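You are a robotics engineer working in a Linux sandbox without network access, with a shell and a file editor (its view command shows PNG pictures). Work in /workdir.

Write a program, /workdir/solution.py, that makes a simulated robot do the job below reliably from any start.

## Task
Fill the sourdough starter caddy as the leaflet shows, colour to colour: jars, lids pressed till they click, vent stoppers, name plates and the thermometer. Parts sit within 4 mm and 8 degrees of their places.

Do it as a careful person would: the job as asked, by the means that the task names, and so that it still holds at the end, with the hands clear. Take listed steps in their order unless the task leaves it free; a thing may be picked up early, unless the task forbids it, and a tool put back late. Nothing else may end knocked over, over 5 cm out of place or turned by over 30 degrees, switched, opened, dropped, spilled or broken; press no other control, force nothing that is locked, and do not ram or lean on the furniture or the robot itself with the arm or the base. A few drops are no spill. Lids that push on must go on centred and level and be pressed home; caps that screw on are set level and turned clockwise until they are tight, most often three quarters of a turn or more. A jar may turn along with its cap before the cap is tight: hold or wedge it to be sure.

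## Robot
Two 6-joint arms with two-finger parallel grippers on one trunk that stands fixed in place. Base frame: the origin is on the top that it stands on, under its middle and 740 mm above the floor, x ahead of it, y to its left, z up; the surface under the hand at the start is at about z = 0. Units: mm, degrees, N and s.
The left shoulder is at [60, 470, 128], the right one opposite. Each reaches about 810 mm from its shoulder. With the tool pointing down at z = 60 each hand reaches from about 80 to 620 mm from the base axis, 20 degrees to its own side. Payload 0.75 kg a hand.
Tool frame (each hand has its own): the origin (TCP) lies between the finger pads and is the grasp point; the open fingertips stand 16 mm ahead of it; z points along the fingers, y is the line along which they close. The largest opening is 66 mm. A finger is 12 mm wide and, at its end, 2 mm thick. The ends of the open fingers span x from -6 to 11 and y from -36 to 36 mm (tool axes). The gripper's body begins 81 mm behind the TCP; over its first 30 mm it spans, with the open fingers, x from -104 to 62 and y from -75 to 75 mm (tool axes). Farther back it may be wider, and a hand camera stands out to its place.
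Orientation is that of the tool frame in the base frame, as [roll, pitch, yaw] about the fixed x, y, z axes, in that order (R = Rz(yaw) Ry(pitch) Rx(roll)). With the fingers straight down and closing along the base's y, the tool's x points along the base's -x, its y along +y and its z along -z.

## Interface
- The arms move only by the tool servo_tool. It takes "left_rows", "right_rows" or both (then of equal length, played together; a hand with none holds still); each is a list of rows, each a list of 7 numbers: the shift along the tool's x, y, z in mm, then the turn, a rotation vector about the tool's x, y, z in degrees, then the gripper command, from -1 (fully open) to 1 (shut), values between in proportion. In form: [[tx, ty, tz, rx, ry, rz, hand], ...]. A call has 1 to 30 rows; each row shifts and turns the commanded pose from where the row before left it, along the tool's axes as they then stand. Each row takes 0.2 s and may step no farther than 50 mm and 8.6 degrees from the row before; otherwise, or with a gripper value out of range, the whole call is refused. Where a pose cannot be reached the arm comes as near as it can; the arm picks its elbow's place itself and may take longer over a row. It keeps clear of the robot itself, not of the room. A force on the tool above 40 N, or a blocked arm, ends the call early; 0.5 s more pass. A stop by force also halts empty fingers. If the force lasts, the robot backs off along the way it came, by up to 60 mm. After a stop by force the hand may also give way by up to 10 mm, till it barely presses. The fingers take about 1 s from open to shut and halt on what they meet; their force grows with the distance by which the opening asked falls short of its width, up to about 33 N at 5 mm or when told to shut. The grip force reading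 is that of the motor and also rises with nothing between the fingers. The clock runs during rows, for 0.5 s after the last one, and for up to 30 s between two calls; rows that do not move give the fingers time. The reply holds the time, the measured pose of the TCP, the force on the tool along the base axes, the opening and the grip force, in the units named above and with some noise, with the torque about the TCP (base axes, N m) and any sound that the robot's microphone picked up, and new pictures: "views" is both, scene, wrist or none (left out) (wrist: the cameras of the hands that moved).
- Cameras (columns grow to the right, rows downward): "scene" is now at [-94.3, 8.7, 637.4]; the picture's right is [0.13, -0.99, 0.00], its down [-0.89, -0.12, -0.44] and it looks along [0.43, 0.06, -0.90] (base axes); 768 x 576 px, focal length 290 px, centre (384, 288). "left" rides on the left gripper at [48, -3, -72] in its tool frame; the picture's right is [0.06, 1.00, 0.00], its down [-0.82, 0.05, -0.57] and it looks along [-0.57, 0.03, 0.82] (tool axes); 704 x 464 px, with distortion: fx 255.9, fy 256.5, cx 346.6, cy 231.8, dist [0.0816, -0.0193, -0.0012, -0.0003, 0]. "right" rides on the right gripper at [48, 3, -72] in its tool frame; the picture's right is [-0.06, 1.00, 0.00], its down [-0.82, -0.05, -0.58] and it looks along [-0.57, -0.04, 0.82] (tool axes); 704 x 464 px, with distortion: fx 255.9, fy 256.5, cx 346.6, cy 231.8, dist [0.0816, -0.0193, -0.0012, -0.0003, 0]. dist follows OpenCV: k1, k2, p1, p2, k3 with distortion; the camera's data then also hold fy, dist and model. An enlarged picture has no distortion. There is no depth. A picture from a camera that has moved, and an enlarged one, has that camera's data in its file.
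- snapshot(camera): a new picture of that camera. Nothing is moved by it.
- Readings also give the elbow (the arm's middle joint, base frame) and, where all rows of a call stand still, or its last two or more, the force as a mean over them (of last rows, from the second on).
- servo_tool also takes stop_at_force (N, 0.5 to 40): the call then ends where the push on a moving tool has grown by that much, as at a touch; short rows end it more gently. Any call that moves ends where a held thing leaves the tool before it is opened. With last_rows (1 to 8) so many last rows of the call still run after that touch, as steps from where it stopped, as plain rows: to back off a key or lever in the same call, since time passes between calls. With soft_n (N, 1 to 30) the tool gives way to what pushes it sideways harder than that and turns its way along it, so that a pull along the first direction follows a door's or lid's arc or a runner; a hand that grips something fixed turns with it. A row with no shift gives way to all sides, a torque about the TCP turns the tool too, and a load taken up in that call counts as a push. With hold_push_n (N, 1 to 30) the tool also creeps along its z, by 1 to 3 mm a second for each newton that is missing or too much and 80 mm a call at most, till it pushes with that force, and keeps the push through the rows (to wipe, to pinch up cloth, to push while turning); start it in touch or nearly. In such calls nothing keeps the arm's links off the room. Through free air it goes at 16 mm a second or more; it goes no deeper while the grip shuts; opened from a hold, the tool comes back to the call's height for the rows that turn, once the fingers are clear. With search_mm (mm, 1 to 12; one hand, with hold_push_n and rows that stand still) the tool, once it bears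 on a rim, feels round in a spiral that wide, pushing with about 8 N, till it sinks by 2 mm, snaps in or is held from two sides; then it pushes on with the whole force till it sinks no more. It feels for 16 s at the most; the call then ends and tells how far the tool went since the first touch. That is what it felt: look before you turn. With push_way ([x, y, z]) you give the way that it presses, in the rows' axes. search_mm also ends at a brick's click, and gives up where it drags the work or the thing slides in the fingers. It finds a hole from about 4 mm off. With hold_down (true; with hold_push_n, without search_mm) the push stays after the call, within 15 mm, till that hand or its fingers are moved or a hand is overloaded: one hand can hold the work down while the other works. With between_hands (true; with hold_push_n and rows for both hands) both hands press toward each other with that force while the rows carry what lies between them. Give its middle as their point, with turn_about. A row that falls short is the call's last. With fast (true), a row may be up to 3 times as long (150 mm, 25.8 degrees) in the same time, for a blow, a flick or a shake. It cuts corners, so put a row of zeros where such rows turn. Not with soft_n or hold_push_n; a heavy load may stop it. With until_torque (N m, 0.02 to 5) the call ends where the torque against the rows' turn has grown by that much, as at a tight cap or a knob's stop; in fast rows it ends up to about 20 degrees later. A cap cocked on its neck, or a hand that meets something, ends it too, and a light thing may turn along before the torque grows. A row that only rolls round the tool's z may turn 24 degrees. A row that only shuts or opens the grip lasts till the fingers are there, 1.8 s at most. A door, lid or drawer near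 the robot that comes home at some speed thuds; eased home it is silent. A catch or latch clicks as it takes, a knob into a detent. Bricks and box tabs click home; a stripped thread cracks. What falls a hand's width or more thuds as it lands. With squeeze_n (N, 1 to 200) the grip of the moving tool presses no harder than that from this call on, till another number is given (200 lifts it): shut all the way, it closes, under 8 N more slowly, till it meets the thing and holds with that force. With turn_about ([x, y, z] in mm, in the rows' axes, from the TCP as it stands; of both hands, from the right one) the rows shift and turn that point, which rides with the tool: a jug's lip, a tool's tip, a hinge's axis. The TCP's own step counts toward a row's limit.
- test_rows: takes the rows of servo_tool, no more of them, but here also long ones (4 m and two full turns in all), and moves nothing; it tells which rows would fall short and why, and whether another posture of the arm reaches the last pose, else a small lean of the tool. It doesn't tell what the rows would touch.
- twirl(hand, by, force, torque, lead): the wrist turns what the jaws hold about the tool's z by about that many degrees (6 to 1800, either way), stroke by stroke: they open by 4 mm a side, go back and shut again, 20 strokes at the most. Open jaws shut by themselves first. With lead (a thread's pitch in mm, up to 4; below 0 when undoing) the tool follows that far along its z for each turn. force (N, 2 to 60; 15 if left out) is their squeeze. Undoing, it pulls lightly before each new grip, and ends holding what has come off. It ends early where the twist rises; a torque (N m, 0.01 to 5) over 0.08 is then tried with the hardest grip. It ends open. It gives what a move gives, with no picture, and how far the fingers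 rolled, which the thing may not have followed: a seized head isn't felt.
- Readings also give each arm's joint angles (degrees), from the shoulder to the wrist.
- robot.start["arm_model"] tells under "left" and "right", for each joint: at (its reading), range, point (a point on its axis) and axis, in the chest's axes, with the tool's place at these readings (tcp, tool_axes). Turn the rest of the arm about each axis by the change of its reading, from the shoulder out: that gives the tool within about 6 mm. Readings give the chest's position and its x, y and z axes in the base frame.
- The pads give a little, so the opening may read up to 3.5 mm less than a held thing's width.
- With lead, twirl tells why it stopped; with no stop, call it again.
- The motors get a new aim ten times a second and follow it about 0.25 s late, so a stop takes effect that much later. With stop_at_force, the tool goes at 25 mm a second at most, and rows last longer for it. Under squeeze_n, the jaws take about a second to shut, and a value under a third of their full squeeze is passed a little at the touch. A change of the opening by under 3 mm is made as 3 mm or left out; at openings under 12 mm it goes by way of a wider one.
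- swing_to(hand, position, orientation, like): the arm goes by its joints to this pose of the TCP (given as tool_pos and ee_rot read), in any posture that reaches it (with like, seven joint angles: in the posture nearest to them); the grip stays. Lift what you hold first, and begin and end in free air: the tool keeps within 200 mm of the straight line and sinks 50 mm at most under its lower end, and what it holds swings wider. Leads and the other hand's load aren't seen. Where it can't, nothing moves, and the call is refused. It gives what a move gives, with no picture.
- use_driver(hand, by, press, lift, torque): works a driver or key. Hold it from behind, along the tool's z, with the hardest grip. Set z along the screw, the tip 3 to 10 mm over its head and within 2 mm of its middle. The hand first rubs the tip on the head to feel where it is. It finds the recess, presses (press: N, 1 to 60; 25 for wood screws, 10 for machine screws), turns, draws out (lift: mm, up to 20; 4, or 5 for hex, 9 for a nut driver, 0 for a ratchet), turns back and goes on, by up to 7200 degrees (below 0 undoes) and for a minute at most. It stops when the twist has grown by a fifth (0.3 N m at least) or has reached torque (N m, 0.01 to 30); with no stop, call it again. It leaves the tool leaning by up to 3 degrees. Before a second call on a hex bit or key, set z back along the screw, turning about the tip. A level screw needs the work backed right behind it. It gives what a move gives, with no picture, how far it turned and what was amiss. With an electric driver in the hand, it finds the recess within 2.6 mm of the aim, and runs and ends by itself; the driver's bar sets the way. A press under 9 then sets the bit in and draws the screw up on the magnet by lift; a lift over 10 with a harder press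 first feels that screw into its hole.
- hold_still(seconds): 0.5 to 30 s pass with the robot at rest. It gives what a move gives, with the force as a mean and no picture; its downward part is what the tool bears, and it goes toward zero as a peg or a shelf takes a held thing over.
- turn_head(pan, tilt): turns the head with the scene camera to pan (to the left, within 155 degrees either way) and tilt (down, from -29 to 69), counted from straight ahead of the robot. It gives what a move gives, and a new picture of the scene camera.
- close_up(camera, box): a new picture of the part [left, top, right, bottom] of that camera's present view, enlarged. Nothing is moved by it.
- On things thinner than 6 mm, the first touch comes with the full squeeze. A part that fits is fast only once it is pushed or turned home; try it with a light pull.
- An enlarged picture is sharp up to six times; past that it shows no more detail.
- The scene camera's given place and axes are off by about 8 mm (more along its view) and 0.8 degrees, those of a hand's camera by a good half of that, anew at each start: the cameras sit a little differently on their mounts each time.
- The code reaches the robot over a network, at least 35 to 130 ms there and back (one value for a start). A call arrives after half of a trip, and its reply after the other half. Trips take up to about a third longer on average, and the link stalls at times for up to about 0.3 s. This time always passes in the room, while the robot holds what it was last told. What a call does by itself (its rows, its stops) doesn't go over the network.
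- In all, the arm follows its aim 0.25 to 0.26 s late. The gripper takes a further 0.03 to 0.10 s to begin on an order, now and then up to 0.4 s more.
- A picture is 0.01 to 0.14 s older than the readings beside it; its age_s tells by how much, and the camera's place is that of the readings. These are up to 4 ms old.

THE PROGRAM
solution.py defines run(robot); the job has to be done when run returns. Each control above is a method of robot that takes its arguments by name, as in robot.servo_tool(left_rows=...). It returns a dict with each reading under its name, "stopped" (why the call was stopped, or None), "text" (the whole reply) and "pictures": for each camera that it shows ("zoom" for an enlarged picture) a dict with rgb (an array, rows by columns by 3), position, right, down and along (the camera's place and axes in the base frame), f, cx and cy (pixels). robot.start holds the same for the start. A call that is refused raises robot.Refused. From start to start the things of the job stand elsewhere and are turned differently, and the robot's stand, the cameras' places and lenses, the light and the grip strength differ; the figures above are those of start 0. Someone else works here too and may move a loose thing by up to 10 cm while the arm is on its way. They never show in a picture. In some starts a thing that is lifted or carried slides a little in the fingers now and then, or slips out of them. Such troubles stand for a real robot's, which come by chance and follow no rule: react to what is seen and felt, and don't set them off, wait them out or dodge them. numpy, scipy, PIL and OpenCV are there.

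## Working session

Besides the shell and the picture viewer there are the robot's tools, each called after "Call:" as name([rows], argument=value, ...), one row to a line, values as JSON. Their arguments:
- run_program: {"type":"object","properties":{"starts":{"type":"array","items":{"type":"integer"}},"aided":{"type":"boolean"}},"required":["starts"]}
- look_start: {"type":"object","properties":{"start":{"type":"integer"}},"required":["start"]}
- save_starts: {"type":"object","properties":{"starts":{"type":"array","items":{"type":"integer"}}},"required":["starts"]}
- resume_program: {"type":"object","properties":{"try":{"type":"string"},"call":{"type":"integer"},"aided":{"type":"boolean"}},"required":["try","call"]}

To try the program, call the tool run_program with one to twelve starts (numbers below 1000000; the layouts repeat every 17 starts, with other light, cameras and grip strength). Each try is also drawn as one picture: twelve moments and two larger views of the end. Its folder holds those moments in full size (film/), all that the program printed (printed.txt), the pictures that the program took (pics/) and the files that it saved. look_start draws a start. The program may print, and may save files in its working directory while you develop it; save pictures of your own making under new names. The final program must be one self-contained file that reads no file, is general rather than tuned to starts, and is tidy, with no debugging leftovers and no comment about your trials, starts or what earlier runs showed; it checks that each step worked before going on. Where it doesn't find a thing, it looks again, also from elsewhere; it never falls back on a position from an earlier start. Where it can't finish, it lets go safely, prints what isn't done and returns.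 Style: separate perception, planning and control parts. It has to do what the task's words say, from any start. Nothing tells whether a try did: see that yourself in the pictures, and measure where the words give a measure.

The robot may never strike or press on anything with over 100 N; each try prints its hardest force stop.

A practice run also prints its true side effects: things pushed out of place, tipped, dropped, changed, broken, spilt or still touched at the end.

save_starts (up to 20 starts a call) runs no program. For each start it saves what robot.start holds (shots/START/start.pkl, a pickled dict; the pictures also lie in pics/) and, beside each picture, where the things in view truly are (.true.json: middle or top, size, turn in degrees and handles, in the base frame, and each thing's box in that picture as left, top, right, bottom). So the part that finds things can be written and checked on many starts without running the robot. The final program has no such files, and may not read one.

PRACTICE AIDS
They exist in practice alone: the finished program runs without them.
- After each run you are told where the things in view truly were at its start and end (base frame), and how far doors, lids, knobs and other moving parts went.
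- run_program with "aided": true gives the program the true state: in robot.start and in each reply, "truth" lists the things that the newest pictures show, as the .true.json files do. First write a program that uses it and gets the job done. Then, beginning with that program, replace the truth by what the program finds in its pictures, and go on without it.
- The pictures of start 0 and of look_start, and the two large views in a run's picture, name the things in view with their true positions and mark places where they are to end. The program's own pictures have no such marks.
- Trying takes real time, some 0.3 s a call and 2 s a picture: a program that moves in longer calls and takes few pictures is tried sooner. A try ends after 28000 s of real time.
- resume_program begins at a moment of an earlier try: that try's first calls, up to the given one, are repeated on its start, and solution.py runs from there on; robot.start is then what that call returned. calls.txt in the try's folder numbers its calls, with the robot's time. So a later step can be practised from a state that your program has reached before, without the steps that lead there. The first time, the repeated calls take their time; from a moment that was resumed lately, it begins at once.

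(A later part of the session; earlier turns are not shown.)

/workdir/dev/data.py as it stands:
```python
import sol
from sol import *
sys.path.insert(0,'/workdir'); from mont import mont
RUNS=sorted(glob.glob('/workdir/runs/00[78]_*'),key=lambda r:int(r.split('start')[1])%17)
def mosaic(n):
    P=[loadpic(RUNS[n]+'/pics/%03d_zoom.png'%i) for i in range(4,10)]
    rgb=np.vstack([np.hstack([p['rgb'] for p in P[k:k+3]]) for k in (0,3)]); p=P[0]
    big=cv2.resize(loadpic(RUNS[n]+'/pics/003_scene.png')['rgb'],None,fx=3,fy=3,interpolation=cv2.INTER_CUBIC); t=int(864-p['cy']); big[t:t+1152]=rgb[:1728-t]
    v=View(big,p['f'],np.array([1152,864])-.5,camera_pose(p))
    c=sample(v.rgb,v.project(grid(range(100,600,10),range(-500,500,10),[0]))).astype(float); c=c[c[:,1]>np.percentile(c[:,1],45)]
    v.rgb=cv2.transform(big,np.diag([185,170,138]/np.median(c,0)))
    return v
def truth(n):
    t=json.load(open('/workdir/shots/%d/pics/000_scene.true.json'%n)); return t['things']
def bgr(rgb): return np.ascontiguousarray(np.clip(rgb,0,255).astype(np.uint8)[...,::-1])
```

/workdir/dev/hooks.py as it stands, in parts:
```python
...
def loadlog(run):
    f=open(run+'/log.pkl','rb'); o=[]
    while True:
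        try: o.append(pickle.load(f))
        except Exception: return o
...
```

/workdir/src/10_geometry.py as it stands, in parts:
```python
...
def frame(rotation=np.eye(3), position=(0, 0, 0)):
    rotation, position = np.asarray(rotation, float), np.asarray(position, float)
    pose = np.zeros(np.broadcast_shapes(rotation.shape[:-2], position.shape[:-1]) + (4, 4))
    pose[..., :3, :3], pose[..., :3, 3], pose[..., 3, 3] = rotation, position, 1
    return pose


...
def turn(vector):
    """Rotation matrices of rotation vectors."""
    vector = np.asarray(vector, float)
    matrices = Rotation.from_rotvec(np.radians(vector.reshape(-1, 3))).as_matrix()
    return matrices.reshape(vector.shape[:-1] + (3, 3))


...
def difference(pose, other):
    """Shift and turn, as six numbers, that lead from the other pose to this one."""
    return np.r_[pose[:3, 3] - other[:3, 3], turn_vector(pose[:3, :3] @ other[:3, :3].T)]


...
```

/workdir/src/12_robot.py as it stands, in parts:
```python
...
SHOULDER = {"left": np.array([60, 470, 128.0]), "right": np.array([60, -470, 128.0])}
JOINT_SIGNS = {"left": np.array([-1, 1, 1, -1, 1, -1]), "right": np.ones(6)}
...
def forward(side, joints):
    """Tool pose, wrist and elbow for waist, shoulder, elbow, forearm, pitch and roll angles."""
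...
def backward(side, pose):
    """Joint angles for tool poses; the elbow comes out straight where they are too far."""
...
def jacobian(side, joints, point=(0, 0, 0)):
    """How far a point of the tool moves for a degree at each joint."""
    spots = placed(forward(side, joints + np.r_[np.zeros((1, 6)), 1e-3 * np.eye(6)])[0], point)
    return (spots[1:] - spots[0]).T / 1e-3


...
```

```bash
        move = planner.next_move(bench.seat(part.kind, place), self.setbacks)
        if move is None:
            raise Trouble(f"the {part} cannot be reached")
        hand = self.hands[move.side]
        self.park(but=hand)
        self.setbacks.append((move.side, move.take))
        if hand.take(part, move.take):
            self.setbacks.pop()
            self.deliver(hand, move.target, place)

    def deliver(self, hand, target, place):
        bench, part = self.bench, hand.part
        for _ in range(3):
            pose = hand.bring(target)
            if bench.floor(pose[:3, 3]) < BOARD.high:
                hand.set_down(pose)
                hand.let_go()
                part.pose = aligned(part.kind, pose, part.pose)
                return
            try:
                seat, clicked = hand.insert(pose)
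                break
            except CaddyMoved:
                on_caddy = inverse(bench.caddy) @ pose
                self.survey()
                target = bench.caddy @ on_caddy
        else:
            raise Trouble("the caddy cannot be made out")
        hand.let_go()
        part.pose = aligned(part.kind, pose, part.pose)
        if close_to(pose, bench.seat(part.kind, place), 1, 1):
            part.place = place
            if part.kind == "lid" and not clicked:
                clicked = hand.press_home(part, seat)
            hand.inspect(part, seat)

    def recover(self):
        """Frees the hands, gently, and sees what has changed."""
        for hand in self.hands.values():
            if not hand.parked:
                hand.withdraw()
        self.survey()

    def do(self):
        self.prepare()
        for kind in STEPS:
            while task := self.next_task(kind):
                self.attempts[task[0]] += 1
                dbg('TASK', *task)  #dbg
                try:
                    self.carry(*task)
                except Trouble as trouble:
                    print(f"{task[0]}: {trouble}")
                    dbg('TROUBLE', trouble)  #dbg
                    self.recover()
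            self.survey()

    def unfinished(self):
        return [str(part) for part in self.bench.parts if part.place is None]


def run(robot):
    robot = Spy(robot)  #dbg
    job = Job(robot)
    try:
        job.do()
    except Trouble as trouble:
        print(f"Stopped: {trouble}")
    print("Not done: " + ", ".join(job.unfinished()) if job.unfinished() else "The caddy is filled.")
E
python3 - <<'E'
from ed import edit
edit('70_hand.py',('''    def inspect(self''','''    def withdraw(self):
        """After trouble: rises, and puts down what it still holds."""
        arm, part = self.arm, self.part
        if part and arm.opening < 3:
            part.pose = self.part = None
        arm.move(shift(40 * Z) @ arm.tool, free=False)
        if self.part:
            pose = self.bring(None)
            self.set_down(pose)
            self.let_go()
            part.pose = pose

    def inspect(self'''))
edit('40_plan.py',('''        best = best_at(target, 0)
''','''        best = (np.inf,) if target is None else best_at(target, 0)
'''),
("""dbg('  put', best[0], best[1] is target)""","""dbg('  put', best[0], best[-1] is not None and len(best) > 1 and best[1] is target)"""),
('''def lifted(''','''def centred(kind, held):
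    """A part's pose in the tool frame, once the shutting fingers have lined it up."""
    if kind == "plate":
        rotation = turn_between(held[:3, 0], np.sign(held[1, 0]) * Y)
    else:
        rotation = turn_between(held[:3, 2], held[:3, 2] * [1, 0, 1])
    gripped = HANDLING[kind].height * Z
    return frame(rotation @ held[:3, :3], placed(held, gripped) * [1, 0, 1]) @ shift(-gripped)


def lifted('''))
edit('70_hand.py',('''        self.part, self.held = part, inverse(before) @ fit.pose
        self.held = centred(part.kind, self.held)
''','''        self.part, self.held = part, centred(part.kind, inverse(before) @ fit.pose)
'''))
edit('14_things.py',('''    def slots(self):''','''    def move_caddy(self, pose):
        for part in self.parts:
            if part.pose is not None and self.floor(part.pose[:3, 3]) == BOARD.high:
                part.pose = pose @ inverse(self.caddy) @ part.pose
        self.caddy = pose

    def slots(self):'''))
open('hooks.py','a').write('''
_SPY=[None]; _W=[None]
def kind_colour(nm):
    kind=[k for k in ('lid','stopper','plate','thermometer','jar','caddy') if k in nm]; col=dict(rye='red',wheat='yellow',spelt='green',barley='blue').get(nm.split()[0],nm.split()[0])
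    return (kind[0] if kind else nm),(col if col in COLOURS else None)
def anchor(bench):
    t=[t for t in (_SPY[0].start.get('truth') or []) if 'caddy' in t['name']] if _SPY[0] else []
    if t: _W[0]=frame(about(Z,t[0]['yaw']),np.r_[t[0]['centre'][:2],0])@inverse(bench.caddy); dbg('anchor',difference(_W[0]@bench.caddy,bench.caddy))
def true_error(part,pose):
    if _W[0] is None: return ''
    p=placed(_W[0],pose[:3,3]); c=[t for t in _SPY[0].seen.values() if kind_colour(t['name'])==(part.kind,part.colour)]
    if not c: return 'T?'
    t=min(c,key=lambda t:length(p-t['centre'])); return 'T%s tilt %.0f/%.0f'%(p-t['centre'],angle_between(pose[:3,2],Z),t['tilt'])
def report(bench):
    dbg('bench',' '.join('%s%s%s'%(p.kind[0],(p.colour or '')[:1],'=%d'%p.place if p.place is not None else '?' if p.pose is None else '(%.0f,%.0f,%.0f/%.0f)'%(*p.pose[:3,3],angle_between(p.pose[:3,2],Z))) for p in bench.parts))
def show(tag,view,what,pose):
    if not _LOG[0]: return
    os.makedirs('o',exist_ok=True); n='o/%04d_%s'%(_CLOCK[1],tag)
    cv2.imwrite(n+'.jpg',overlay(view,pose,part_outline(what) if isinstance(what,Part) else what))
    f=sys._getframe(1).f_locals.get('self'); pickle.dump((replace(view,rgb=cv2.imencode('.png',view.rgb,[cv2.IMWRITE_PNG_COMPRESSION,1])[1]).__dict__,(what.kind,what.colour,what.place) if isinstance(what,Part) else None,pose,bench_state(f.bench),getattr(f,'held',None),f.model.tool(view.joints) if view.joints is not None else None),open(n+'.pkl','wb'))
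def bench_state(b): return dict(table=b.table.__dict__,caddy=b.caddy,leaflet=b.leaflet,mats=b.mats,colour_order=b.colour_order,parts=[dict(p.__dict__) for p in b.parts])
def bench_from(d):
    b=Bench(); b.__dict__.update(d); b.table=Solid(**d['table']); b.parts=[Part(**p) for p in d['parts']]; return b
def loadshow(f):
    v,w,pose,b,held,tool=pickle.load(open(f,'rb')); v=View(**v); v.rgb=cv2.imdecode(v.rgb,1); b=bench_from(b)
    c=[p for p in b.parts if w and (p.kind,p.colour)==w[:2]]
    return v,(min(c,key=lambda p:0 if p.pose is None else length((p.pose-pose)[:3,3])) if c else None),pose,b,held,tool
''')
edit('/workdir/dev/hooks.py',("s.truth=robot.start.get('truth')\n","s.truth=robot.start.get('truth'); _SPY[0]=s; s.seen={}\n"),
("if r.get('truth'): s.truth=r['truth']","if r.get('truth'): s.truth=r['truth']; s.seen=dict(enumerate(s.truth))"))
E
cd ..; echo > dev/none.py; ./build.sh dev/none.py; python3 -c "import solution"; python3 -m pyflakes solution.py 2>/dev/null | head; df -h /workdir | tail -1
```

```text
/dev/vda        252G  2.0G   80G   3% /
```

Call:
run_program(starts=[100,103], aided=true)

```text
start 100: the program crashed; ended at 798 s after 763 calls; force stops 0; side effects: none; picture: runs/016_start100/film.png
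truly, at the start (base frame, mm): starter caddy middle [263.0, -7.0, 32.0], turned -83.0 degrees; rye starter jar middle [338.0, 453.0, 49.0], turned 25.0 degrees; vent stopper middle [494.0, -347.0, 13.0], turned 155.0 degrees; rye name plate middle [240.0, 271.0, 28.0], turned -87.0 degrees; wheat starter jar middle [104.0, 308.0, 39.0], turned 66.0 degrees; vent stopper middle [392.0, -42.0, 13.0], turned -41.0 degrees; wheat name plate middle [289.0, 374.0, 28.0], turned -87.0 degrees; spelt starter jar middle [499.0, 390.0, 49.0], turned 136.0 degrees; vent stopper middle [386.0, -485.0, 13.0], turned 78.0 degrees; spelt name plate middle [234.0, 370.0, 28.0], turned -87.0 degrees; barley starter jar middle [111.0, 170.0, 39.0], turned -21.0 degrees; vent stopper middle [467.0, -278.0, 13.0], turned 49.0 degrees; barley name plate middle [295.0, 274.0, 28.0], turned -87.0 degrees; dial thermometer middle [281.0, -299.0, 20.0], turned 5.0 degrees; red jar lid middle [313.0, -550.0, 9.0], turned -74.0 degrees; yellow jar lid middle [163.0, -295.0, 19.0], turned -63.0 degrees
truly, at the end (base frame, mm): starter caddy middle [263.0, -7.0, 32.0], turned -83.0 degrees; rye starter jar middle [255.0, 114.0, 63.0], turned -83.0 degrees; vent stopper middle [494.0, -347.0, 13.0], turned 155.0 degrees; rye name plate middle [240.0, 271.0, 28.0], turned -87.0 degrees; wheat starter jar middle [266.0, 34.0, 63.0], turned 64.0 degrees; vent stopper middle [392.0, -42.0, 13.0], turned -41.0 degrees; wheat name plate middle [289.0, 374.0, 28.0], turned -87.0 degrees; spelt starter jar middle [275.0, -46.0, 63.0], turned 71.0 degrees; vent stopper middle [587.0, -435.0, 9.0], turned 89.0 degrees; spelt name plate middle [234.0, 370.0, 28.0], turned -87.0 degrees; barley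 starter jar middle [286.0, -126.0, 63.0], turned -38.0 degrees; vent stopper middle [467.0, -278.0, 13.0], turned 49.0 degrees; barley name plate middle [295.0, 274.0, 28.0], turned -87.0 degrees; dial thermometer middle [281.0, -299.0, 20.0], turned 5.0 degrees; red jar lid middle [255.0, 114.0, 100.0], turned -38.0 degrees; yellow jar lid middle [266.0, 34.0, 100.0], turned -155.0 degrees
stopper: the arm fell short
stopper: the caddy cannot be made out
stopper: the stopper is not where it was
Traceback (most recent call last):
  File "solution.py", line 1991, in do
    self.carry(*task)
    ~~~~~~~~~~^^^^^^^
  File "solution.py", line 1947, in carry
    if hand.take(part, move.take):
       ~~~~~~~~~^^^^^^^^^^^^^^^^^
  File "solution.py", line 1680, in take
    raise Trouble(f"the {part} is not where it was")
<run_path>.Trouble: the stopper is not where it was

During handling of the above exception, another exception occurred:

Traceback (most recent call last):
  File "solution.py", line 2006, in run
    job.do()
    ~~~~~~^^
  File "solution.py", line 1995, in do
    self.recover()
    ~~~~~~~~~~~~^^
  File "solution.py", line 1981, in recover
    hand.withdraw()
    ~~~~~~~~~~~~~^^
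  File "solution.py", line 1792, in withdraw
    pose = self.bring(None)
  File "solution.py", line 1730, in bring
    way = self.planner().way_to_put(self.held, target)
  File "solution.py", line 1244, in way_to_put
    best = min(itertools.starmap(best_at, self.layovers()), key=lambda option: option[0], default=best)
  File "solution.py", line 1220, in layovers
    yield pose, cost + length(spot - self.part.pose[:3, 3]) / 1000
                                     ~~~~~~~~~~~~~~^^^^^^^
TypeError: 'NoneType' object is not subscriptable

start 103: the program ran to its end; ended at 1345 s after 1342 calls; force stops 1, the hardest at 40 N; side effects: none; picture: runs/016_start103/film.png
truly, at the start (base frame, mm): starter caddy middle [275.0, 15.0, 32.0], turned 3.0 degrees; rye starter jar middle [117.0, 248.0, 39.0], turned 15.0 degrees; vent stopper middle [470.0, -63.0, 13.0], turned 178.0 degrees; rye name plate middle [258.0, 317.0, 28.0], turned -90.0 degrees; wheat starter jar middle [509.0, 135.0, 39.0], turned 36.0 degrees; vent stopper middle [378.0, -386.0, 23.0], turned -114.0 degrees; wheat name plate middle [312.0, 417.0, 28.0], turned -90.0 degrees; spelt starter jar middle [387.0, 395.0, 49.0], turned 33.0 degrees; vent stopper middle [189.0, -337.0, 13.0], turned 167.0 degrees; spelt name plate middle [257.0, 417.0, 28.0], turned -90.0 degrees; barley starter jar middle [379.0, 525.0, 44.0], turned -67.0 degrees; vent stopper middle [285.0, -92.0, 13.0], turned 50.0 degrees; barley name plate middle [313.0, 317.0, 28.0], turned -90.0 degrees; dial thermometer middle [359.0, -258.0, 20.0], turned 120.0 degrees; red jar lid middle [296.0, -515.0, 9.0], turned 166.0 degrees; yellow jar lid middle [345.0, -147.0, 15.0], turned 164.0 degrees
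truly, at the end (base frame, mm): starter caddy middle [275.0, 16.0, 32.0], turned 4.0 degrees; rye starter jar middle [154.0, 16.0, 63.0], turned 63.0 degrees; vent stopper middle [234.0, 21.0, 111.0], turned -163.0 degrees; rye name plate middle [158.0, -42.0, 42.0], turned 4.0 degrees; wheat starter jar middle [234.0, 21.0, 63.0], turned 36.0 degrees; vent stopper middle [154.0, 16.0, 111.0], turned -49.0 degrees; wheat name plate middle [239.0, -37.0, 42.0], turned 4.0 degrees; spelt starter jar middle [314.0, 26.0, 63.0], turned 14.0 degrees; vent stopper middle [347.0, -13.0, 33.0], turned 97.0 degrees; spelt name plate middle [318.0, -31.0, 42.0], turned 4.0 degrees; barley starter jar middle [393.0, 33.0, 63.0], turned -176.0 degrees; vent stopper middle [394.0, 33.0, 111.0], turned 47.0 degrees; barley name plate middle [397.0, -26.0, 42.0], turned 4.0 degrees; dial thermometer middle [248.0, 61.0, 80.0], turned -166.0 degrees; red jar lid middle [154.0, 16.0, 100.0], turned -112.0 degrees; yellow jar lid middle [234.0, 21.0, 100.0], turned 135.0 degrees
blue jar: the blue jar is not where it was
stopper: stopped in row 2 (right hand): the force on the tool passed its limit at 40 N (the readings are from after the stop); the commanded pose is now the measured one
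stopper: the stopper cannot be reached
stopper: the stopper cannot be reached
stopper: the stopper cannot be reached
stopper: the stopper cannot be reached
stopper: the stopper cannot be reached
stopper: the stopper cannot be reached
stopper: the stopper cannot be reached
Not done: stopper, thermometer
```

```bash
cd /workdir; cat runs/016_start103/log.txt | cut -c1-210 | sed -n 1,100p
```

```text
14 t5 anchor [ -8.3 -13.5   0.    0.    0.   -0.8]
14 t5 leaflet {'red': 85, 'yellow': 63, 'green': 40, 'blue': 18}
14 t5 red [('pla', 1.06, [263.0, 334.0]), ('pla', 1.06, [263.0, 334.0]), ('lid', 1.06, [310.0, -503.0]), ('jar', 0.81, [122.0, 263.0]), ('jar', 0.45, [303.0, -496.0])]
14 t5 yellow [('pla', 1.06, [318.0, 437.0]), ('lid', 1.03, [356.0, -134.0]), ('jar', 0.97, [520.0, 154.0]), ('lid', 0.63, [527.0, 156.0]), ('pla', 0.52, [503.0, 150.0])]
14 t5 green [('pla', 1.06, [262.0, 435.0]), ('lid', 1.05, [440.0, -456.0]), ('jar', 0.96, [394.0, 415.0]), ('lid', 0.54, [401.0, 421.0]), ('pla', 0.44, [381.0, 405.0])]
14 t5 blue [('pla', 1.05, [319.0, 335.0]), ('pla', 1.05, [319.0, 335.0]), ('lid', 1.02, [611.0, -185.0]), ('jar', 0.85, [385.0, 547.0]), ('lid', 0.53, [386.0, 544.0])]
14 t5 None [('the', 0.86, [370.0, -244.0]), ('the', 0.55, [236.0, 308.0]), ('the', 0.51, [235.0, 309.0])]
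14 t5 None [('sto', 1.06, [391.0, -373.0]), ('sto', 0.98, [482.0, -48.0]), ('sto', 0.96, [200.0, -326.0]), ('sto', 0.91, [295.0, -79.0]), ('sto', 0.73, [260.0, -25.0]), ('sto', 0.68, [181.0, -30.0])]
14 t5 bench jr(122,263,39/0) jy(520,154,39/0) jg(394,415,50/0) jb(385,547,44/14) lr(310,-503,9/1) ly(356,-134,14/13) lg(440,-456,9/0) lb(611,-185,9/0) pr(263,334,28/0) py(318,437,28/0) pg(262,435,28/0) pb(319,3
20 t20 fingers 0.97 [-5.3 -2.2  0.9  0.2  0.1 -0.1]
20 t20 gains [0.89, 0.94, 0.99] 626
22 t22 cal [-64.  14.  88.  -0.  78.  -1.] 0.84 282.10 [-11.1 -21.1   1.8  -1.6   0.4   0.7]
24 t25 cal [-61.  27.  70. -18.  92. -58.] 0.92 280.00 [-0.1 -1.1  0.5 -0.4  0.   0.1]
26 t28 cal [-53.  18.  86. -32.  77. -84.] 0.92 270.00 [ 0.3 -0.   0.3 -0.1 -0.1  0.1]
28 t32 cal [-83.   2. 107.  17.  57. -58.] 0.79 346.40 [ 0.1  0.7 -0.3  0.1  0.1 -0. ]
30 t36 cal [-65.  31.  66.  -2. 111.  -3.] 0.92 97.40 [ 0.  -0.5 -0.1 -0.3 -0.3  0.1]
32 t39 cal [-50.   7. 100. -15.  64.  57.] 0.85 278.00 [-0.4 -0.3  0.1  0.2  0.5 -0.1]
34 t43 cal [-77.  16.  87.  29.  78.  80.] 0.95 302.00 [-0.3  0.1 -0.2 -0.1  0.1 -0.2]
36 t45 cal [-67.  23.  77.  11.  88.  55.] 0.88 306.70 [ 0.2  0.   0.1 -0.3  0.4 -0.1]
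36 t45 errors [ 0.4 -0.  -0.1  1.2  1.4  6.2 10.5 -1.  -0.4 -0.2 -0.4 -0.1  0.1  0.8] [0.2 0.2 0.3 0.3 0.3 0.1 0.1 0.2]
48 t52 survey caddy 0.86 405.10 [ 0.1  0.   0.1  0.  -0.  -0. ]
48 t52 survey jr 0.74/109 jy 0.92/140 jg 0.87/133 jb 0.79/121 lr 1.00/112 ly 0.96/108 lg 1.00/112 lb 0.95/106 pr 1.00/71 py 1.00/71 pg 1.00/70 pb 1.00/70 s 1.00/94 s 0.89/74 s 0.87/91 s 0.84/79 t 0.83/66
48 t52 bench jr(122,263,39/0) jy(520,154,39/0) jg(394,415,50/0) jb(385,547,44/14) lr(310,-503,9/1) ly(356,-134,14/13) lg(440,-456,9/0) lb(611,-185,9/0) pr(263,334,28/0) py(318,437,28/0) pg(262,435,28/0) pb(319,
54 t59 fingers 0.94 [-3.2 -3.5  5.8 -0.5  0.2 -0. ]
54 t59 gains [0.93, 0.95, 0.99] 569
56 t62 cal [66. 24. 73.  0. 83.  1.] 0.87 308.10 [-20.2 -10.7   2.6   1.4   3.4  -1.5]
58 t65 cal [ 69.  32.  61. -13.  98. -56.] 0.89 277.80 [-2.9  0.1 -1.3  0.9  1.   0.6]
60 t68 cal [ 76.  21.  81. -26.  80. -84.] 0.93 301.80 [-0.2  0.9  0.4 -0.3 -0.8  0. ]
62 t72 cal [ 50.   4. 104.  20.  58. -51.] 0.87 275.30 [-1.   0.7 -1.1  0.5  0.6  0.2]
64 t75 cal [ 65.  37.  56.   5. 116.  -0.] 0.93 130.30 [-0.5  0.7 -0.8  0.7  0.2 -0.1]
66 t79 cal [ 80.  14.  90. -10.  69.  59.] 0.88 402.30 [0.5 0.1 0.3 0.4 0.4 0. ]
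68 t82 cal [54. 21. 80. 35. 79. 83.] 0.90 275.00 [-0.2 -0.1 -1.2 -0.2  0.3  0.1]
70 t85 cal [63. 29. 66. 17. 92. 58.] 0.90 276.00 [ 0.2  0.3 -0.8  0.1  0.   0.1]
70 t85 errors [ 1.6  0.3 -0.1 -4.   0.  12.8 14.6 -0.1  1.  -0.  -0.3  0.   0.   0.7] [0.9 0.7 0.6 0.3 0.8 0.4 0.9 0.7]
82 t91 survey caddy 0.85 400.00 [ 0.1  0.   0.1  0.  -0.  -0. ]
82 t91 survey jr 0.75/110 jy 0.91/139 jg 0.88/134 jb 0.81/125 lr 1.00/112 ly 0.96/108 lg 1.00/112 lb 0.97/108 pr 1.00/71 py 1.00/71 pg 1.00/70 pb 1.00/70 s 1.00/94 s 0.90/75 s 0.88/92 s 0.85/80 t 0.86/67
82 t91 bench jr(122,263,39/0) jy(520,154,39/0) jg(394,415,50/0) jb(385,547,44/14) lr(310,-503,9/1) ly(356,-134,14/13) lg(440,-456,9/0) lb(611,-185,9/0) pr(263,334,28/0) py(318,437,28/0) pg(262,435,28/0) pb(319,
82 t91 TASK blue jar 3
82 t91 plan blue jar 6.30 [(1, [402.0, 45.0], 'L', -8)]
85 t97   nearby 0.62 [-5.6  0.9  0.8 29.5  2.  -0.4]
85 t97 TASK blue jar 3
85 t97 plan blue jar 6.34 [(1, [402.0, 45.0], 'L', -8)]
88 t105   nearby 0.35 [  1.7  -0.9  -4.3 -14.   -3.8  -0.6]
88 t105 TROUBLE the blue jar is not where it was
101 t113 survey caddy 0.86 403.30 [ 0.1  0.   0.1  0.  -0.  -0. ]
101 t113 survey jr 0.72/106 jy 0.90/137 jg 0.88/134 lr 1.00/112 ly 0.97/109 lg 1.00/112 lb 0.96/108 pr 1.00/71 py 1.00/71 pg 1.00/70 pb 1.00/70 s 1.00/94 s 0.90/75 s 0.89/93 s 0.83/78 t 0.87/68
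101 t113 blue [('jar', 0.85, [385.0, 547.0])]
101 t113 bench jr(122,263,39/0) jy(520,154,39/0) jg(394,415,50/0) jb(385,547,44/14) lr(310,-503,9/1) ly(356,-134,14/13) lg(440,-456,9/0) lb(611,-185,9/0) pr(263,334,28/0) py(318,437,28/0) pg(262,435,28/0) pb(31
101 t113 TASK blue jar 3
101 t113 plan blue jar 6.84 [(1, [402.0, 45.0], 'L', -8)]
104 t118   nearby 0.81 [-5.3 -7.   0.4  0.3 -0.3  0.1]
106 t120   second look 0.73 [ 0.6  0.  -1.4 -0.2  0.2  0.3] T[ 0.2  0.3 -1.2] tilt 14/13
106 t120   settle 0 [ 0.3 -1.1 -5.6] [-0.  -0.2 -0. ]
108 t123   settle 1 [ 1.   0.9 -1. ] [ 0.3 -0.2 -0.2] [ 0.2 -0.2  0.1]
109 t124   gripped 51.00 32.60 3.50
112 t128   in hand 0.58 66.30 [ 0.5  0.  -1.6  0.3  0.  -0. ] w 51.00 T[0.7 0.8 0.4] tilt 14/13
112 t128   put 0.14 True
114 t135   in hand 0.49 55.50 [ 0.1 -0.   0.4  0.   0.  -0. ] w 50.40 T[-0.6  0.4  1.4] tilt 0/0
115 t135   caddy 0.92 130.00 [-0.2  0.5 -0.4  0.   0.1  0.1]
117 t137   in hand 0.53 59.40 [-0.  -0.   0.   0.1  0.  -0. ] w 50.40 T[0.3 0.7 1.3] tilt 0/0
118 t137   caddy 0.87 107.00 [-0.   0.4 -0.4 -0.   0.2  0.1]
125 t143   settle 7 [ 1.7 -0.8 -7.9] [ 0.6 -1.8  1.7] [-2.9  1.5 -2.5] [ 0.2  1.3 -0. ] [ 0.6 -0.3 -0. ] [-0.3 -1.2  5. ] [ 0.7 -1.5  2.1] [ 0.3 -0.5 -1.3] [-0.3 -0.1  0.1]
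126 t144   poised [ 0.9 -2.1  0.8] 1.80
131 t149   press 14.9/3N e8:13.9/-2N e16:13.2/4N [5.4, -5.3, 4.4][-1.   0.9 13.2 -0.   0.1 -0.4] [] eased 16.7/-2N
132 t149   in hand 0.64 47.80 [-0.1 -0.   0.1 -0.  -0.3  0. ] w 50.40 T[0.1 0.3 0.9] tilt 1/1
132 t149   height 16.39 False
134 t151   in hand 0.54 61.50 [ 0.   0.  -0.   0.   0.1 -0. ] w 50.40 T[-0.6  0.8  1.5] tilt 1/1
135 t151   caddy 0.86 107.00 [ 0.1  0.3 -0.5 -0.1  0.2  0. ]
138 t154   settle 3 [-0.8  1.5 -7.1] [-1.6  2.9 -5.2] [-0.3  2.6 -2.9] [-0.3  0.   0.1] [0.8 0.7 0.4]
139 t155   poised [-0.7  1.4 -2.2] 2.00
143 t159   press 4.1/-2N 2.6/-2N 2.3/12N [3.4, -2.8, 12.5][-0.5  0.3  2.3 -0.  -0.  -0.5] [] eased 6.2/-5N
144 t159   in hand 0.64 47.40 [ 0.  -0.  -0.1 -0.1  0.2  0. ] w 50.40 T[-0.5  0.2  1.8] tilt 0/0
144 t159   height 6.32 False
146 t161   in hand 0.55 62.30 [-0.  -0.   0.1  0.1 -0.  -0. ] w 50.40 T[-0.4  0.5  1.8] tilt 1/0
147 t161   caddy 0.80 97.00 [ 0.4  0.4 -0.3 -0.   0.2  0. ]
156 t169   settle 9 [ 1.   1.5 -3.1] [-0.2  1.1 -3.3] [ 0.7 -0.   1.9] [-0.9  0.4 -1.2] [-1.4  0.3  0.3] [-1.5 -0.1  1.3] [ 0.6 -0.9  1.5] [ 2.2 -1.8  5.1] [ 1.7 -2.4  2.9] [-0.4 -0.2  0.3] [-0.3 -0.2  0.1]
157 t170   poised [ 0.8 -0.4 -0.3] -0.60
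163 t176   press 14.6/4N e8:13.9/-1N e15:12.3/4N e17:7.6/6N [5.3, -6.3, 5.8][-2.7  3.5  7.6  0.6  0.3 -0.5] [] eased 8.4/-4N
164 t176   in hand 0.65 48.80 [-0.1  0.  -0.1  0.  -2.6 -0. ] w 50.40 T[0.1 0.2 1.5] tilt 2/3
164 t176   height 8.76 False
166 t178   in hand 0.49 55.80 [-0.1  0.   0.2  0.1 -0.4 -0. ] w 50.40 T[-0.5  0.4  1.1] tilt 1/1
167 t178   caddy 0.81 105.00 [-0.8  3.  -0.5  0.   0.1  0.6]
170 t181   settle 3 [-0.4  0.4 -6.8] [-0.9  0.5 -5.6] [-0.3  0.5 -2.9] [-0.1 -0.2 -0.2] [ 0.4  0.6 -0. ]
171 t182   poised [-0.9  0.8 -5.5] -4.10
175 t186   press 2.4/1N 2.4/2N 2.1/14N [-0.4, 1.2, 14.0][-0.6  1.9  2.1  0.1 -0.  -0.2] [] eased 2.3/-4N
176 t186   in hand 0.69 51.80 [-0.2  0.   0.2 -0.1 -0.6  0. ] w 50.40 T[ 0.3 -0.1  1.4] tilt 0/0
176 t186   height 1.90 False
179 t190   inspect 0.83 71.50 [ 0.1  0.7  1.8 -0.4 -0.5 -0. ] T[-0.4 -0.8 -0.5] tilt 0/0
179 t190 TASK green jar 2
179 t190 plan green jar 6.01 [(1, [323.0, 39.0], 'L', 0)]
182 t195   nearby 0.95 [-4.6 -4.6 -0.2 -0.3  0.5  0. ]
184 t197   second look 0.79 [ 0.4 -0.2 -0.5  0.1 -0.1  0.4] T[ 0.5  0.7 -0.1] tilt 0/0
184 t197   settle 0 [ 1.1  0.4 -3.5] [-0.3  0.1 -0.2]
186 t200   settle 1 [ 0.4 -0.7 -2.2] [ 0.1 -0.6 -0.4] [0.2 0.1 0.1]
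187 t202   gripped 51.20 32.70 8.70
190 t205   in hand 0.77 83.10 [-0.2  0.  -1.2  0.3  0.1  0. ] w 51.20 T[-0.2  0.2 -0.3] tilt 1/0
190 t205   put 0.01 True
192 t211   in hand 0.71 77.00 [ 0.1  0.  -0.2  0.  -0.1 -0. ] w 51.20 T[-0.2  0.1  1.5] tilt 0/1
193 t211   caddy 0.83 115.00 [-0.1  2.   0.3 -0.1  0.1  0.3]
195 t213   in hand 0.73 79.20 [-0.1  0.   0.2  0.   0.   0. ] w 51.20 T[0.  0.8 1.1] tilt 0/0
```

View /workdir/runs/016_start103/film.png

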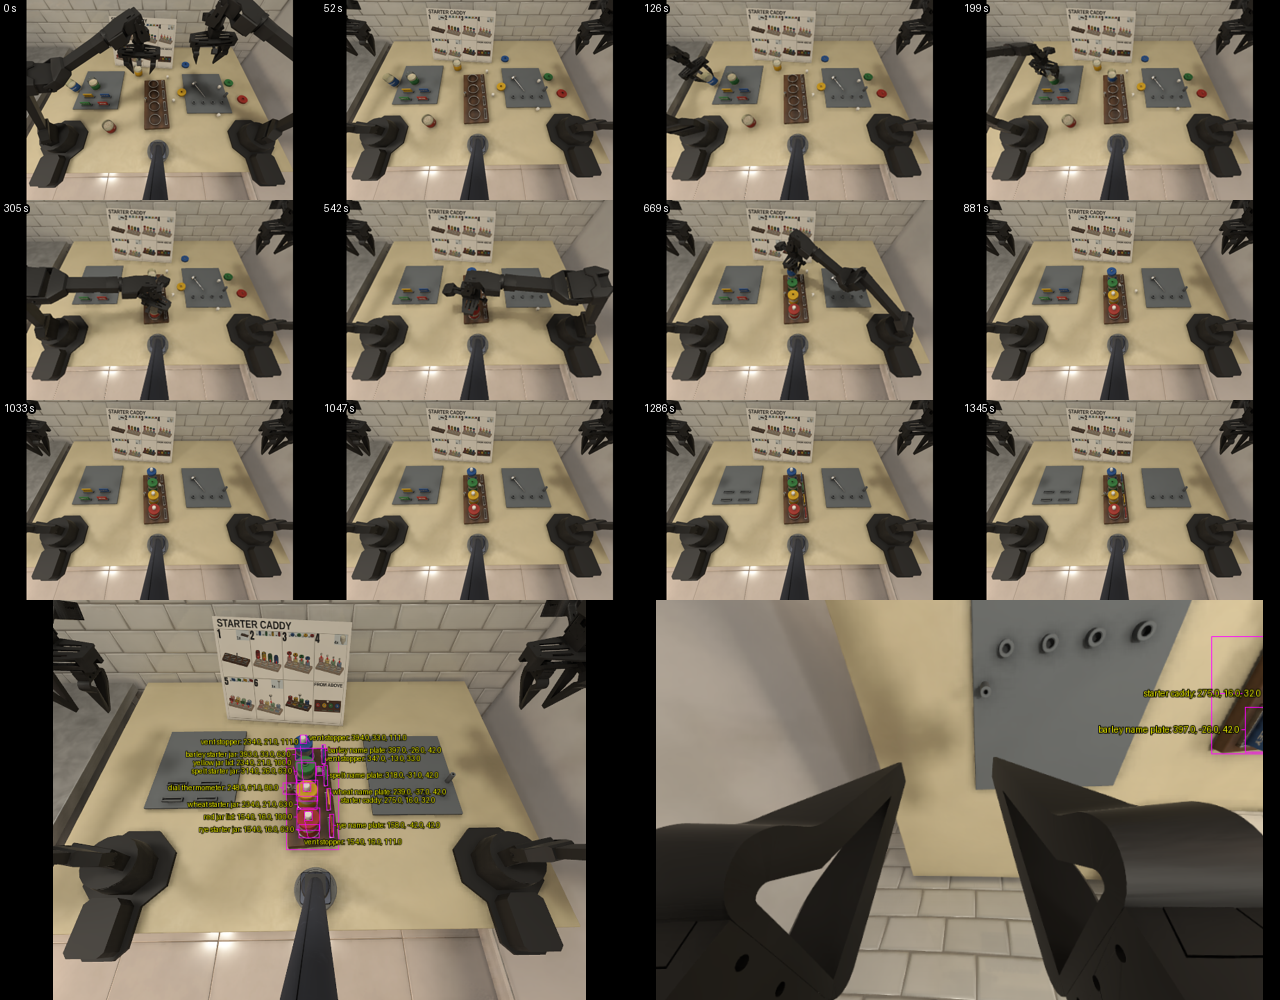

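```bash
cd /workdir; cat > dev/lg.sh <<'E'
#!/bin/bash
# lg.sh run from to pattern width
awk -v a=${2:-0} -v b=${3:-99999} '$1>=a && $1<=b' /workdir/runs/$1*/log.txt | grep -E "${4:-.}" | sed -E 's/^([0-9]+) t[0-9]+ +/\1 /; s/ +/ /g; s/\[ /[/g; s/ \]/]/g; s/\. / /g; s/\.\]/]/g; s/-0([] ])/0\1/g; s/\.[0-9]0 \[/ [/; s/(settle [0-9]+) .* (\[[^[]*\] \[[^[]*\])$/\1 .. \2/' | cut -c1-${5:-190}
E
chmod +x dev/lg.sh; dev/lg.sh 016_start103 196 1400 'TASK|poised|press|height|TROUB'
```

```text
205 poised [-1.4 -0.8 1.3] -1.70
210 press 16.1/1N e8:16.0/-2N e15:14.9/6N [1.0, -2.8, 5.7][-1.9 1.8 14.9 0.2 0 -0.1] [] eased 16.5/-5N
211 height 16.52 False
224 poised [0.9 -0.7 -1.7] -1.30
230 press 11.1/-0N e8:10.2/-0N e14:6.8/2N e18:1.0/5N [0.1, -1.3, 4.6][-0.8 1 1 0.2 0.3 0.1] [] eased 1.3/-5N
231 height 1.01 False
234 TASK yellow jar 1
254 poised [-0.9 0.5 -3.7] 0.30
258 press 6.4/2N 2.5/2N 2.0/15N [-0.7, -3.5, 15.3][0.5 0 2 0 -0.1 0.2] [] eased 2.1/-4N
259 height 1.99 False
262 TASK red jar 0
288 poised [-1.3 1.5 -1.2] 2.10
293 press 9.5/1N 5.5/2N 2.1/6N 1.9/16N [0.0, -2.6, 16.1][0.2 1 1.9 0 0 0.3] [] eased 3.0/-4N
294 height 2.60 False
309 TASK red lid 0
329 poised [0.2 -0.3 -4] -0.60
336 press 3.7/1N 2.9/3N e12:2.6/10N e20:2.4/14N e28:1.3/27N [3.3, 9.7, 26.9][0.7 -0.7 1.3 0.3 -0.1 0.1] ['snap'] eased 1.7/-3N
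337 height 2.08 True
340 TASK green lid 2
359 poised [-0.1 -0.7 -6.6] -2.50
366 press 2.9/4N 2.5/17N e12:2.3/6N e20:2.2/13N e28:1.0/22N [2.8, 5.8, 22.0][-0.8 -2.3 1 -0.5 0.3 -0.3] ['snap'] eased 2.9/-6N
367 height 4.10 True
370 TASK blue lid 3
400 poised [0.9 2 -0.6] 2.80
408 press 4.2/5N 3.8/10N 3.7/14N e12:5.3/4N e20:4.3/14N e28:3.2/24N [1.9, 8.1, 23.5][-1.1 -5 3.4 -2.1 -1.3 0.3] ['snap'] eased 5.7/-2N
409 height 6.53 True
412 TASK yellow lid 1
438 poised [0.6 0.4 1] 3.80
444 press 10.0/4N e12:6.8/2N e20:2.5/14N e28:0.9/22N [4.8, 11.3, 21.8][-0.6 -2.5 0.9 -0.6 0 -0.1] ['snap'] eased 2.0/-5N
445 height 3.08 True
460 TASK stopper 0
479 poised [0.2 0.2 -3.9] 1.60
486 press 3.5/1N 2.3/3N e12:2.0/9N e20:1.5/12N e28:1.2/25N [0.9, 5.3, 25.3][-0.1 -0.9 1.2 0.2 0 0] [] eased 2.6/-3N
487 height 3.71 False
493 poised [0 -0.1 -2.9] 1.80
502 press 3.0/3N 1.1/15N 1.1/16N e12:1.1/4N e20:1.0/16N e28:0.8/21N e31:0.7/28N [2.5, 8.8, 27.8][-0.3 -1.3 0.7 0.4 -0.1 -0.1] [] eased 2.0/-1N
503 height 3.61 False
512 poised [-0.6 -0.3 0.3] 0.50
521 press 3.0/2N 1.1/13N 1.1/17N e12:1.2/6N e20:1.1/22N e22:1.0/21N e25:0.9/25N [1.0, 6.0, 24.6][-0.1 -2.8 0.9 0 -0.1 -0.1] [] eased 1.8/-2N
522 height 2.77 False
525 TASK stopper 3
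545 poised [0.4 -1.4 -4.6] 0.60
553 press 2.9/4N 1.0/9N 1.0/8N e12:1.0/10N e20:1.2/18N e25:0.7/26N [9.1, 11.8, 26.4][-4 -5.3 0.7 -1.1 1.1 0.3] [] eased 5.9/-2N
554 height 8.61 False
559 poised [-0.2 0 -1] -0.60
567 press 7.5/3N 2.0/1N 2.0/9N e12:1.3/8N e20:1.4/17N e25:1.3/24N [9.9, 14.3, 24.1][-2.1 -3.4 1.3 -0.6 0.7 0.1] [] eased 9.3/1N
568 height 10.51 False
582 poised [1.4 2.8 1.9] 2.10
589 press 11.9/6N e12:3.3/6N e20:1.9/23N e23:1.7/21N e27:1.5/31N [12.8, 17.1, 30.8][-1.5 -3.7 1.5 -0.6 0.5 0.1] [] eased 3.6/-1N
590 height 4.62 False
598 poised [1.3 -1.3 -5.6] 3.90
606 press 1.9/2N 1.8/5N e12:2.1/2N e20:1.5/20N e26:1.9/23N e30:1.8/31N [14.0, 19.8, 30.9][-2.6 -3.9 1.8 -0.6 0.6 0.1] [] eased 8.0/4N
607 height 8.93 False
615 poised [-2.6 -4.8 3.6] -0.50
622 press 12.6/10N e12:13.2/17N e17:13.1/19N e21:12.3/20N e23:12.2/22N [-0.1, 0.8, 22.0][-6.6 -9.5 12.1 -1 0.7 0.4] [] eased 11.6/10N
623 height 13.55 False
637 poised [-11 -13.3 -1.1] 5.00
644 press 9.6/12N e12:4.4/14N e20:9.1/24N e23:8.8/24N e26:7.8/28N [-2.1, -0.6, 27.7][-14.4 -17.3 7.7 -0.5 0.6 0.4] [] eased 8.1/9N
645 height 10.13 False
659 poised [-21.4 -33.7 23.7] -3.70
665 press 13.2/1N 4.1/1N -3.8/2N -6.0/1N -14.4/0N [-2.8, -3.6, 0.4][-23.5 -35.7 -14.5 -1.2 0.8 0.1] [] eased -14.0/7N
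666 height -13.92 False
669 TASK stopper 1
691 poised [-0.1 -0.6 -2.9] 2.60
699 press 3.1/4N 1.2/10N 1.0/16N e12:1.0/10N e20:1.2/17N e28:0.4/26N [4.5, 11.6, 25.5][-1.1 -3.2 0.4 -0.3 -0.1 0] [] eased 1.5/-3N
700 height 4.20 False
707 poised [0.8 -0.4 -1.5] -1.00
715 press 4.2/2N 1.4/4N 1.5/14N e12:1.2/8N e20:1.1/16N e26:1.1/22N [3.2, 7.9, 22.4][-0.3 -2.8 1 -0.3 -0.1 0.1] [] eased 3.7/-4N
716 height 4.59 False
722 poised [0.1 -0.3 0.8] 1.10
731 press 3.7/1N 1.6/11N 1.5/14N e12:1.5/9N e20:1.6/20N e24:1.1/17N e31:0.7/28N [2.3, 7.8, 28.1][-0.8 -4.7 0.7 -0.8 0.1 0] [] eased 1.7/-1N
732 height 3.58 False
737 poised [-0.3 -0.2 -4.4] -2.90
744 press 2.0/2N 1.7/5N e12:1.5/9N e20:1.5/17N e23:1.4/22N [3.8, 9.9, 21.8][-0.7 -2.1 1.4 -0.4 0 -0.1] [] eased 2.2/-0N
745 height 3.16 False
748 TASK stopper 2
769 poised [-1.4 -0.1 -0.3] -0.60
775 press 9.3/4N e12:6.2/1N e20:2.1/12N e28:1.4/23N [4.1, 8.4, 23.1][-2.2 -4.9 1.4 -0.8 0.5 -0.1] [] eased 4.3/-3N
776 height 5.37 False
782 poised [-0.7 -0.7 -5.2] -2.50
789 press 2.7/4N 1.5/8N e12:1.4/10N e20:1.2/16N e24:1.5/24N [5.2, 10.9, 23.8][-1.1 -3.2 1.4 -0.6 0.3 0] [] eased 7.4/-4N
790 height 8.42 False
796 poised [-0.3 0.3 0.5] 2.50
802 press 11.1/18N e12:1.7/-0N e20:0.9/20N e25:0.9/26N [7.6, 14.3, 25.7][-0.5 -3.2 0.8 -0.4 0.2 0] [] eased 3.1/-3N
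803 height 4.34 False
817 poised [0.8 1.9 0.7] 4.20
827 press 4.0/2N 1.7/4N 1.6/6N e12:1.4/8N e20:1.4/19N e27:1.2/26N e29:0.1/25N e32:0.2/32N [7.4, 14.8, 32.4][-1.7 -3.4 0.2 -0.4 0.3 0] [] eased 2.8/-3N
828 height 4.90 False
842 poised [1 -0.5 0.5] 4.90
850 TROUBLE stopped in row 2 (right hand): the force on the tool passed its limit at 40 N (the readings are from after the stop); the commanded pose is now the measured one
860 press 4.0/2N 0.5/6N 0.4/11N [-1.3, -2.8, 10.8][0.1 0.7 0.4 0.1 0.2 0.2] [] eased 0.7/-1N
874 TASK stopper 3
896 poised [-0.3 1 -2.9] -0.20
904 press 5.1/4N 2.3/6N 2.4/12N e12:2.6/12N e20:2.6/20N e23:2.2/24N [7.6, -10.7, 23.5][-3.6 5.8 2.3 1.7 0.5 0] [] eased 5.5/-2N
905 height 6.29 False
915 poised [-0.2 0.7 -2.8] 1.00
923 press 4.8/1N 2.5/14N 2.5/15N e12:2.8/11N e20:2.7/20N e24:2.4/24N [7.4, -10.1, 24.1][-2.9 5.2 2.4 1.2 0.5 0] [] eased 4.1/-2N
924 height 4.84 False
930 poised [0.2 -0.5 -1.5] 3.40
938 press 2.8/3N 2.7/5N 2.6/18N e12:2.4/11N e20:2.6/20N e26:2.5/27N [8.5, -12.5, 26.6][-2.8 3 2.6 0.8 0.4 0] [] eased 4.0/-2N
939 height 4.22 False
953 poised [-1.3 0.7 -0.2] 3.00
960 press 13.1/2N e12:9.4/0N e20:3.1/13N e28:2.2/24N e30:2.2/26N [5.9, -8.6, 25.8][-1.6 3.1 2.2 0.9 0.3 -0.1] [] eased 6.1/-2N
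961 height 6.17 False
970 poised [-1.3 0 -3] 2.20
977 press 7.2/-2N e12:2.9/4N e20:2.4/20N e25:2.1/22N e29:2.0/25N [3.4, -6.9, 24.8][-2 1.8 2 0.7 0.3 -0.2] [] eased 6.4/-3N
978 height 6.40 False
992 poised [-1 1 -0.8] -2.80
998 press 11.1/1N e12:7.3/-1N e20:3.6/15N e25:3.0/23N [9.0, -12.3, 22.7][-2.3 4 3 0.8 0.3 0] [] eased 7.7/-4N
999 height 7.49 False
1011 poised [-0.1 0.1 1.2] 5.10
1020 press 7.6/-4N 2.8/14N 2.9/11N e12:2.8/9N e20:2.8/12N e28:2.7/20N e34:2.3/28N [3.6, -4.6, 27.8][-2.1 0.8 2.3 0 0.2 -0.2] [] eased 3.5/-0N
1021 height 3.38 False
1024 TASK stopper 2
1024 TROUBLE the stopper cannot be reached
1037 TASK stopper 2
1037 TROUBLE the stopper cannot be reached
1047 TASK stopper 2
1047 TROUBLE the stopper cannot be reached
1057 TASK stopper 2
1057 TROUBLE the stopper cannot be reached
1067 TASK stopper 2
1067 TROUBLE the stopper cannot be reached
1077 TASK stopper 2
1077 TROUBLE the stopper cannot be reached
1087 TASK stopper 2
1087 TROUBLE the stopper cannot be reached
1107 TASK yellow plate 1
1127 poised [0 0.1 -1.3] 4.80
1131 press 1.5/4N 0.7/0N 0.5/15N [2.2, -4.0, 15.3][0.5 0.6 0.5 -0.4 -0.1 0.1] [] eased 1.7/3N
1132 height 1.60 False
1135 TASK green plate 2
1158 poised [-0.3 0.6 -3.3] 2.30
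1161 press 2.3/1N 0.1/14N [4.3, -8.3, 13.8][0.2 0.5 0.1 -0.2 -0.2 0] [] eased 4.5/-2N
1162 height 5.02 False
1167 poised [-0.8 -0.3 -0.7] 2.60
1171 press 2.6/-0N 0.7/0N 0.4/8N [-3.3, 9.4, 8.1][0.5 0.3 0.4 0 -0.2 0.1] [] eased 0.6/0N
1172 height 0.49 False
1175 TASK red plate 0
1195 press 3.4/5N -0.7/5N -1.4/24N [-0.3, 2.5, 24.0][0 0.5 -1.4 0.4 0.2 -0.2] [] eased -1.2/9N
1197 TASK red plate 0
1217 poised [-0.4 -0.2 -4.3] -1.00
1221 press 1.4/0N -0.0/2N -0.3/18N [2.3, -7.5, 17.9][-0.3 -0.8 -0.3 -0.5 -0.1 -0.2] [] eased 2.7/-3N
1222 height 2.88 False
1225 TASK blue plate 3
1245 press 1.7/4N 0.8/4N 0.6/13N [0.4, -3.9, 13.2][-0.5 -0.1 0.5 -0.4 0.1 0.1] [] eased 2.5/-2N
1247 TASK blue plate 3
1274 poised [-0.1 0.3 -1.6] -0.70
1278 press 6.5/0N 1.4/2N -0.8/3N [-3.9, -7.2, 3.4][0.8 0 -0.8 0.4 -0.4 -0.1] [] eased 0.5/-2N
1279 height 1.14 False
1294 TASK thermometer 0
1318 poised [-0.5 0 -3.6] 2.30
1326 press 26.1/2N 17.2/3N 8.8/3N 4.4/2N -0.2/2N -4.2/3N -8.5/3N [0.5, 0.3, 3.4][0.6 0.5 -8.5 0 -0.2 0.2] [] eased -8.7/-2N
1327 height -9.49 False
```

```bash
cd /workdir/dev; cat > jd.py <<'E'
from data import *
def rd(r,side):
    q=np.delete(r[side+'_joint angles'],2)*JOINT_SIGNS[side]; J=jacobian(side,q); m=r[side+'_tool_pos']-forward(side,q)[0][:3,3]
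    return q+J.T@np.linalg.solve(J@J.T+np.eye(3),m)
def torque(r,side,q):
    T=forward(side,q+np.r_[np.zeros((1,6)),1e-3*np.eye(6)])[0]; J=np.array([difference(t,T[0]) for t in T[1:]]).T/1e-3
    J[:3]*=np.degrees(1)/1000
    return -(J.T@np.r_[r[side+'_contact_force'],r[side+'_torque']])
def series(run,side):
    A=None; o=[]
    for i,(name,kw,r) in enumerate(loadlog(run)):
        path=[]
        if name=='swing_to' and kw['hand']==side: A=frame(Rotation.from_euler('xyz',kw['orientation'],degrees=True).as_matrix(),kw['position']); path=[A]
        elif name=='servo_tool' and side+'_rows' in kw and A is not None:
            for row in kw[side+'_rows']: A=A@frame(turn(row[3:6]),row[:3]); path.append(A)
            if r['stopped'] or 'out of reach' in r['text']: A=None; continue
        else: continue
        q=rd(r,side); o.append(dict(i=i,t=r['clock'],aim=backward(side,A),path=backward(side,np.array(path)),q=q,tau=torque(r,side,q),lever=-jacobian(side,q,(0,0,-110))[2],F=np.array(r[side+'_contact_force']),w=r[side+'_width']))
    return {k:(np.array([x[k] for x in o]) if k!='path' else [x[k] for x in o]) for k in o[0]}
if __name__=='__main__':
    import matplotlib; matplotlib.use('Agg'); import matplotlib.pyplot as P
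E
python3 -c "import matplotlib; print('mpl')" 2>&1 | tail -1
cat > j1.py <<'E'
from jd import *
np.set_printoptions(precision=3)
for run in ('../runs/016_start100','../runs/016_start103'):
  for side in SHOULDER:
    S=series(run,side); print(run,side,len(S['i']))
    for j in range(6):
        e=np.radians(S['aim'][:,j]-S['q'][:,j]); A=np.c_[e,S['lever'][:,j],np.ones(len(e))]
        x=np.linalg.lstsq(A,S['tau'][:,j],rcond=1e-6)[0]; print('  ',j,x,'rms %.3f of %.3f'%((A@x-S['tau'][:,j]).std(),S['tau'][:,j].std()))
E
python3 j1.py
```

```text
ModuleNotFoundError: No module named 'matplotlib'
../runs/016_start100 left 155
   0 [31.505  0.    -0.015] rms 0.328 of 0.341
   1 [39.248 -0.098  1.216] rms 1.686 of 1.900
   2 [213.38   -0.327   2.437] rms 1.770 of 2.499
   3 [ 9.693 -0.118  0.005] rms 0.149 of 0.153
   4 [-48.319  -0.573   0.122] rms 1.537 of 1.563
   5 [ 1.783 -0.     0.005] rms 0.030 of 0.031
../runs/016_start100 right 334
   0 [55.401  0.    -0.04 ] rms 0.401 of 0.445
   1 [105.261   0.388  -0.69 ] rms 2.581 of 3.689
   2 [25.109  0.786 -2.682] rms 3.408 of 3.478
   3 [34.73   0.548 -0.04 ] rms 0.206 of 0.281
   4 [40.84   0.595  0.057] rms 1.648 of 1.764
   5 [ 3.689  0.    -0.006] rms 0.047 of 0.050
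../runs/016_start103 left 402
   0 [36.843  0.     0.06 ] rms 0.342 of 0.359
   1 [87.49   0.362 -0.69 ] rms 2.570 of 3.194
   2 [267.071  -0.155   1.771] rms 1.980 of 3.126
   3 [4.052 0.057 0.021] rms 0.152 of 0.152
   4 [22.423  0.667  0.187] rms 1.682 of 1.697
   5 [ 0.918  0.    -0.002] rms 0.029 of 0.029
../runs/016_start103 right 484
   0 [74.09  -0.    -0.034] rms 0.384 of 0.439
   1 [116.809   0.532  -1.218] rms 2.934 of 4.288
   2 [90.276  0.793 -2.642] rms 3.260 of 3.607
   3 [13.766  0.151 -0.026] rms 0.184 of 0.191
   4 [11.891  0.651  0.119] rms 1.763 of 1.777
   5 [1.892 0.    0.008] rms 0.035 of 0.035
```

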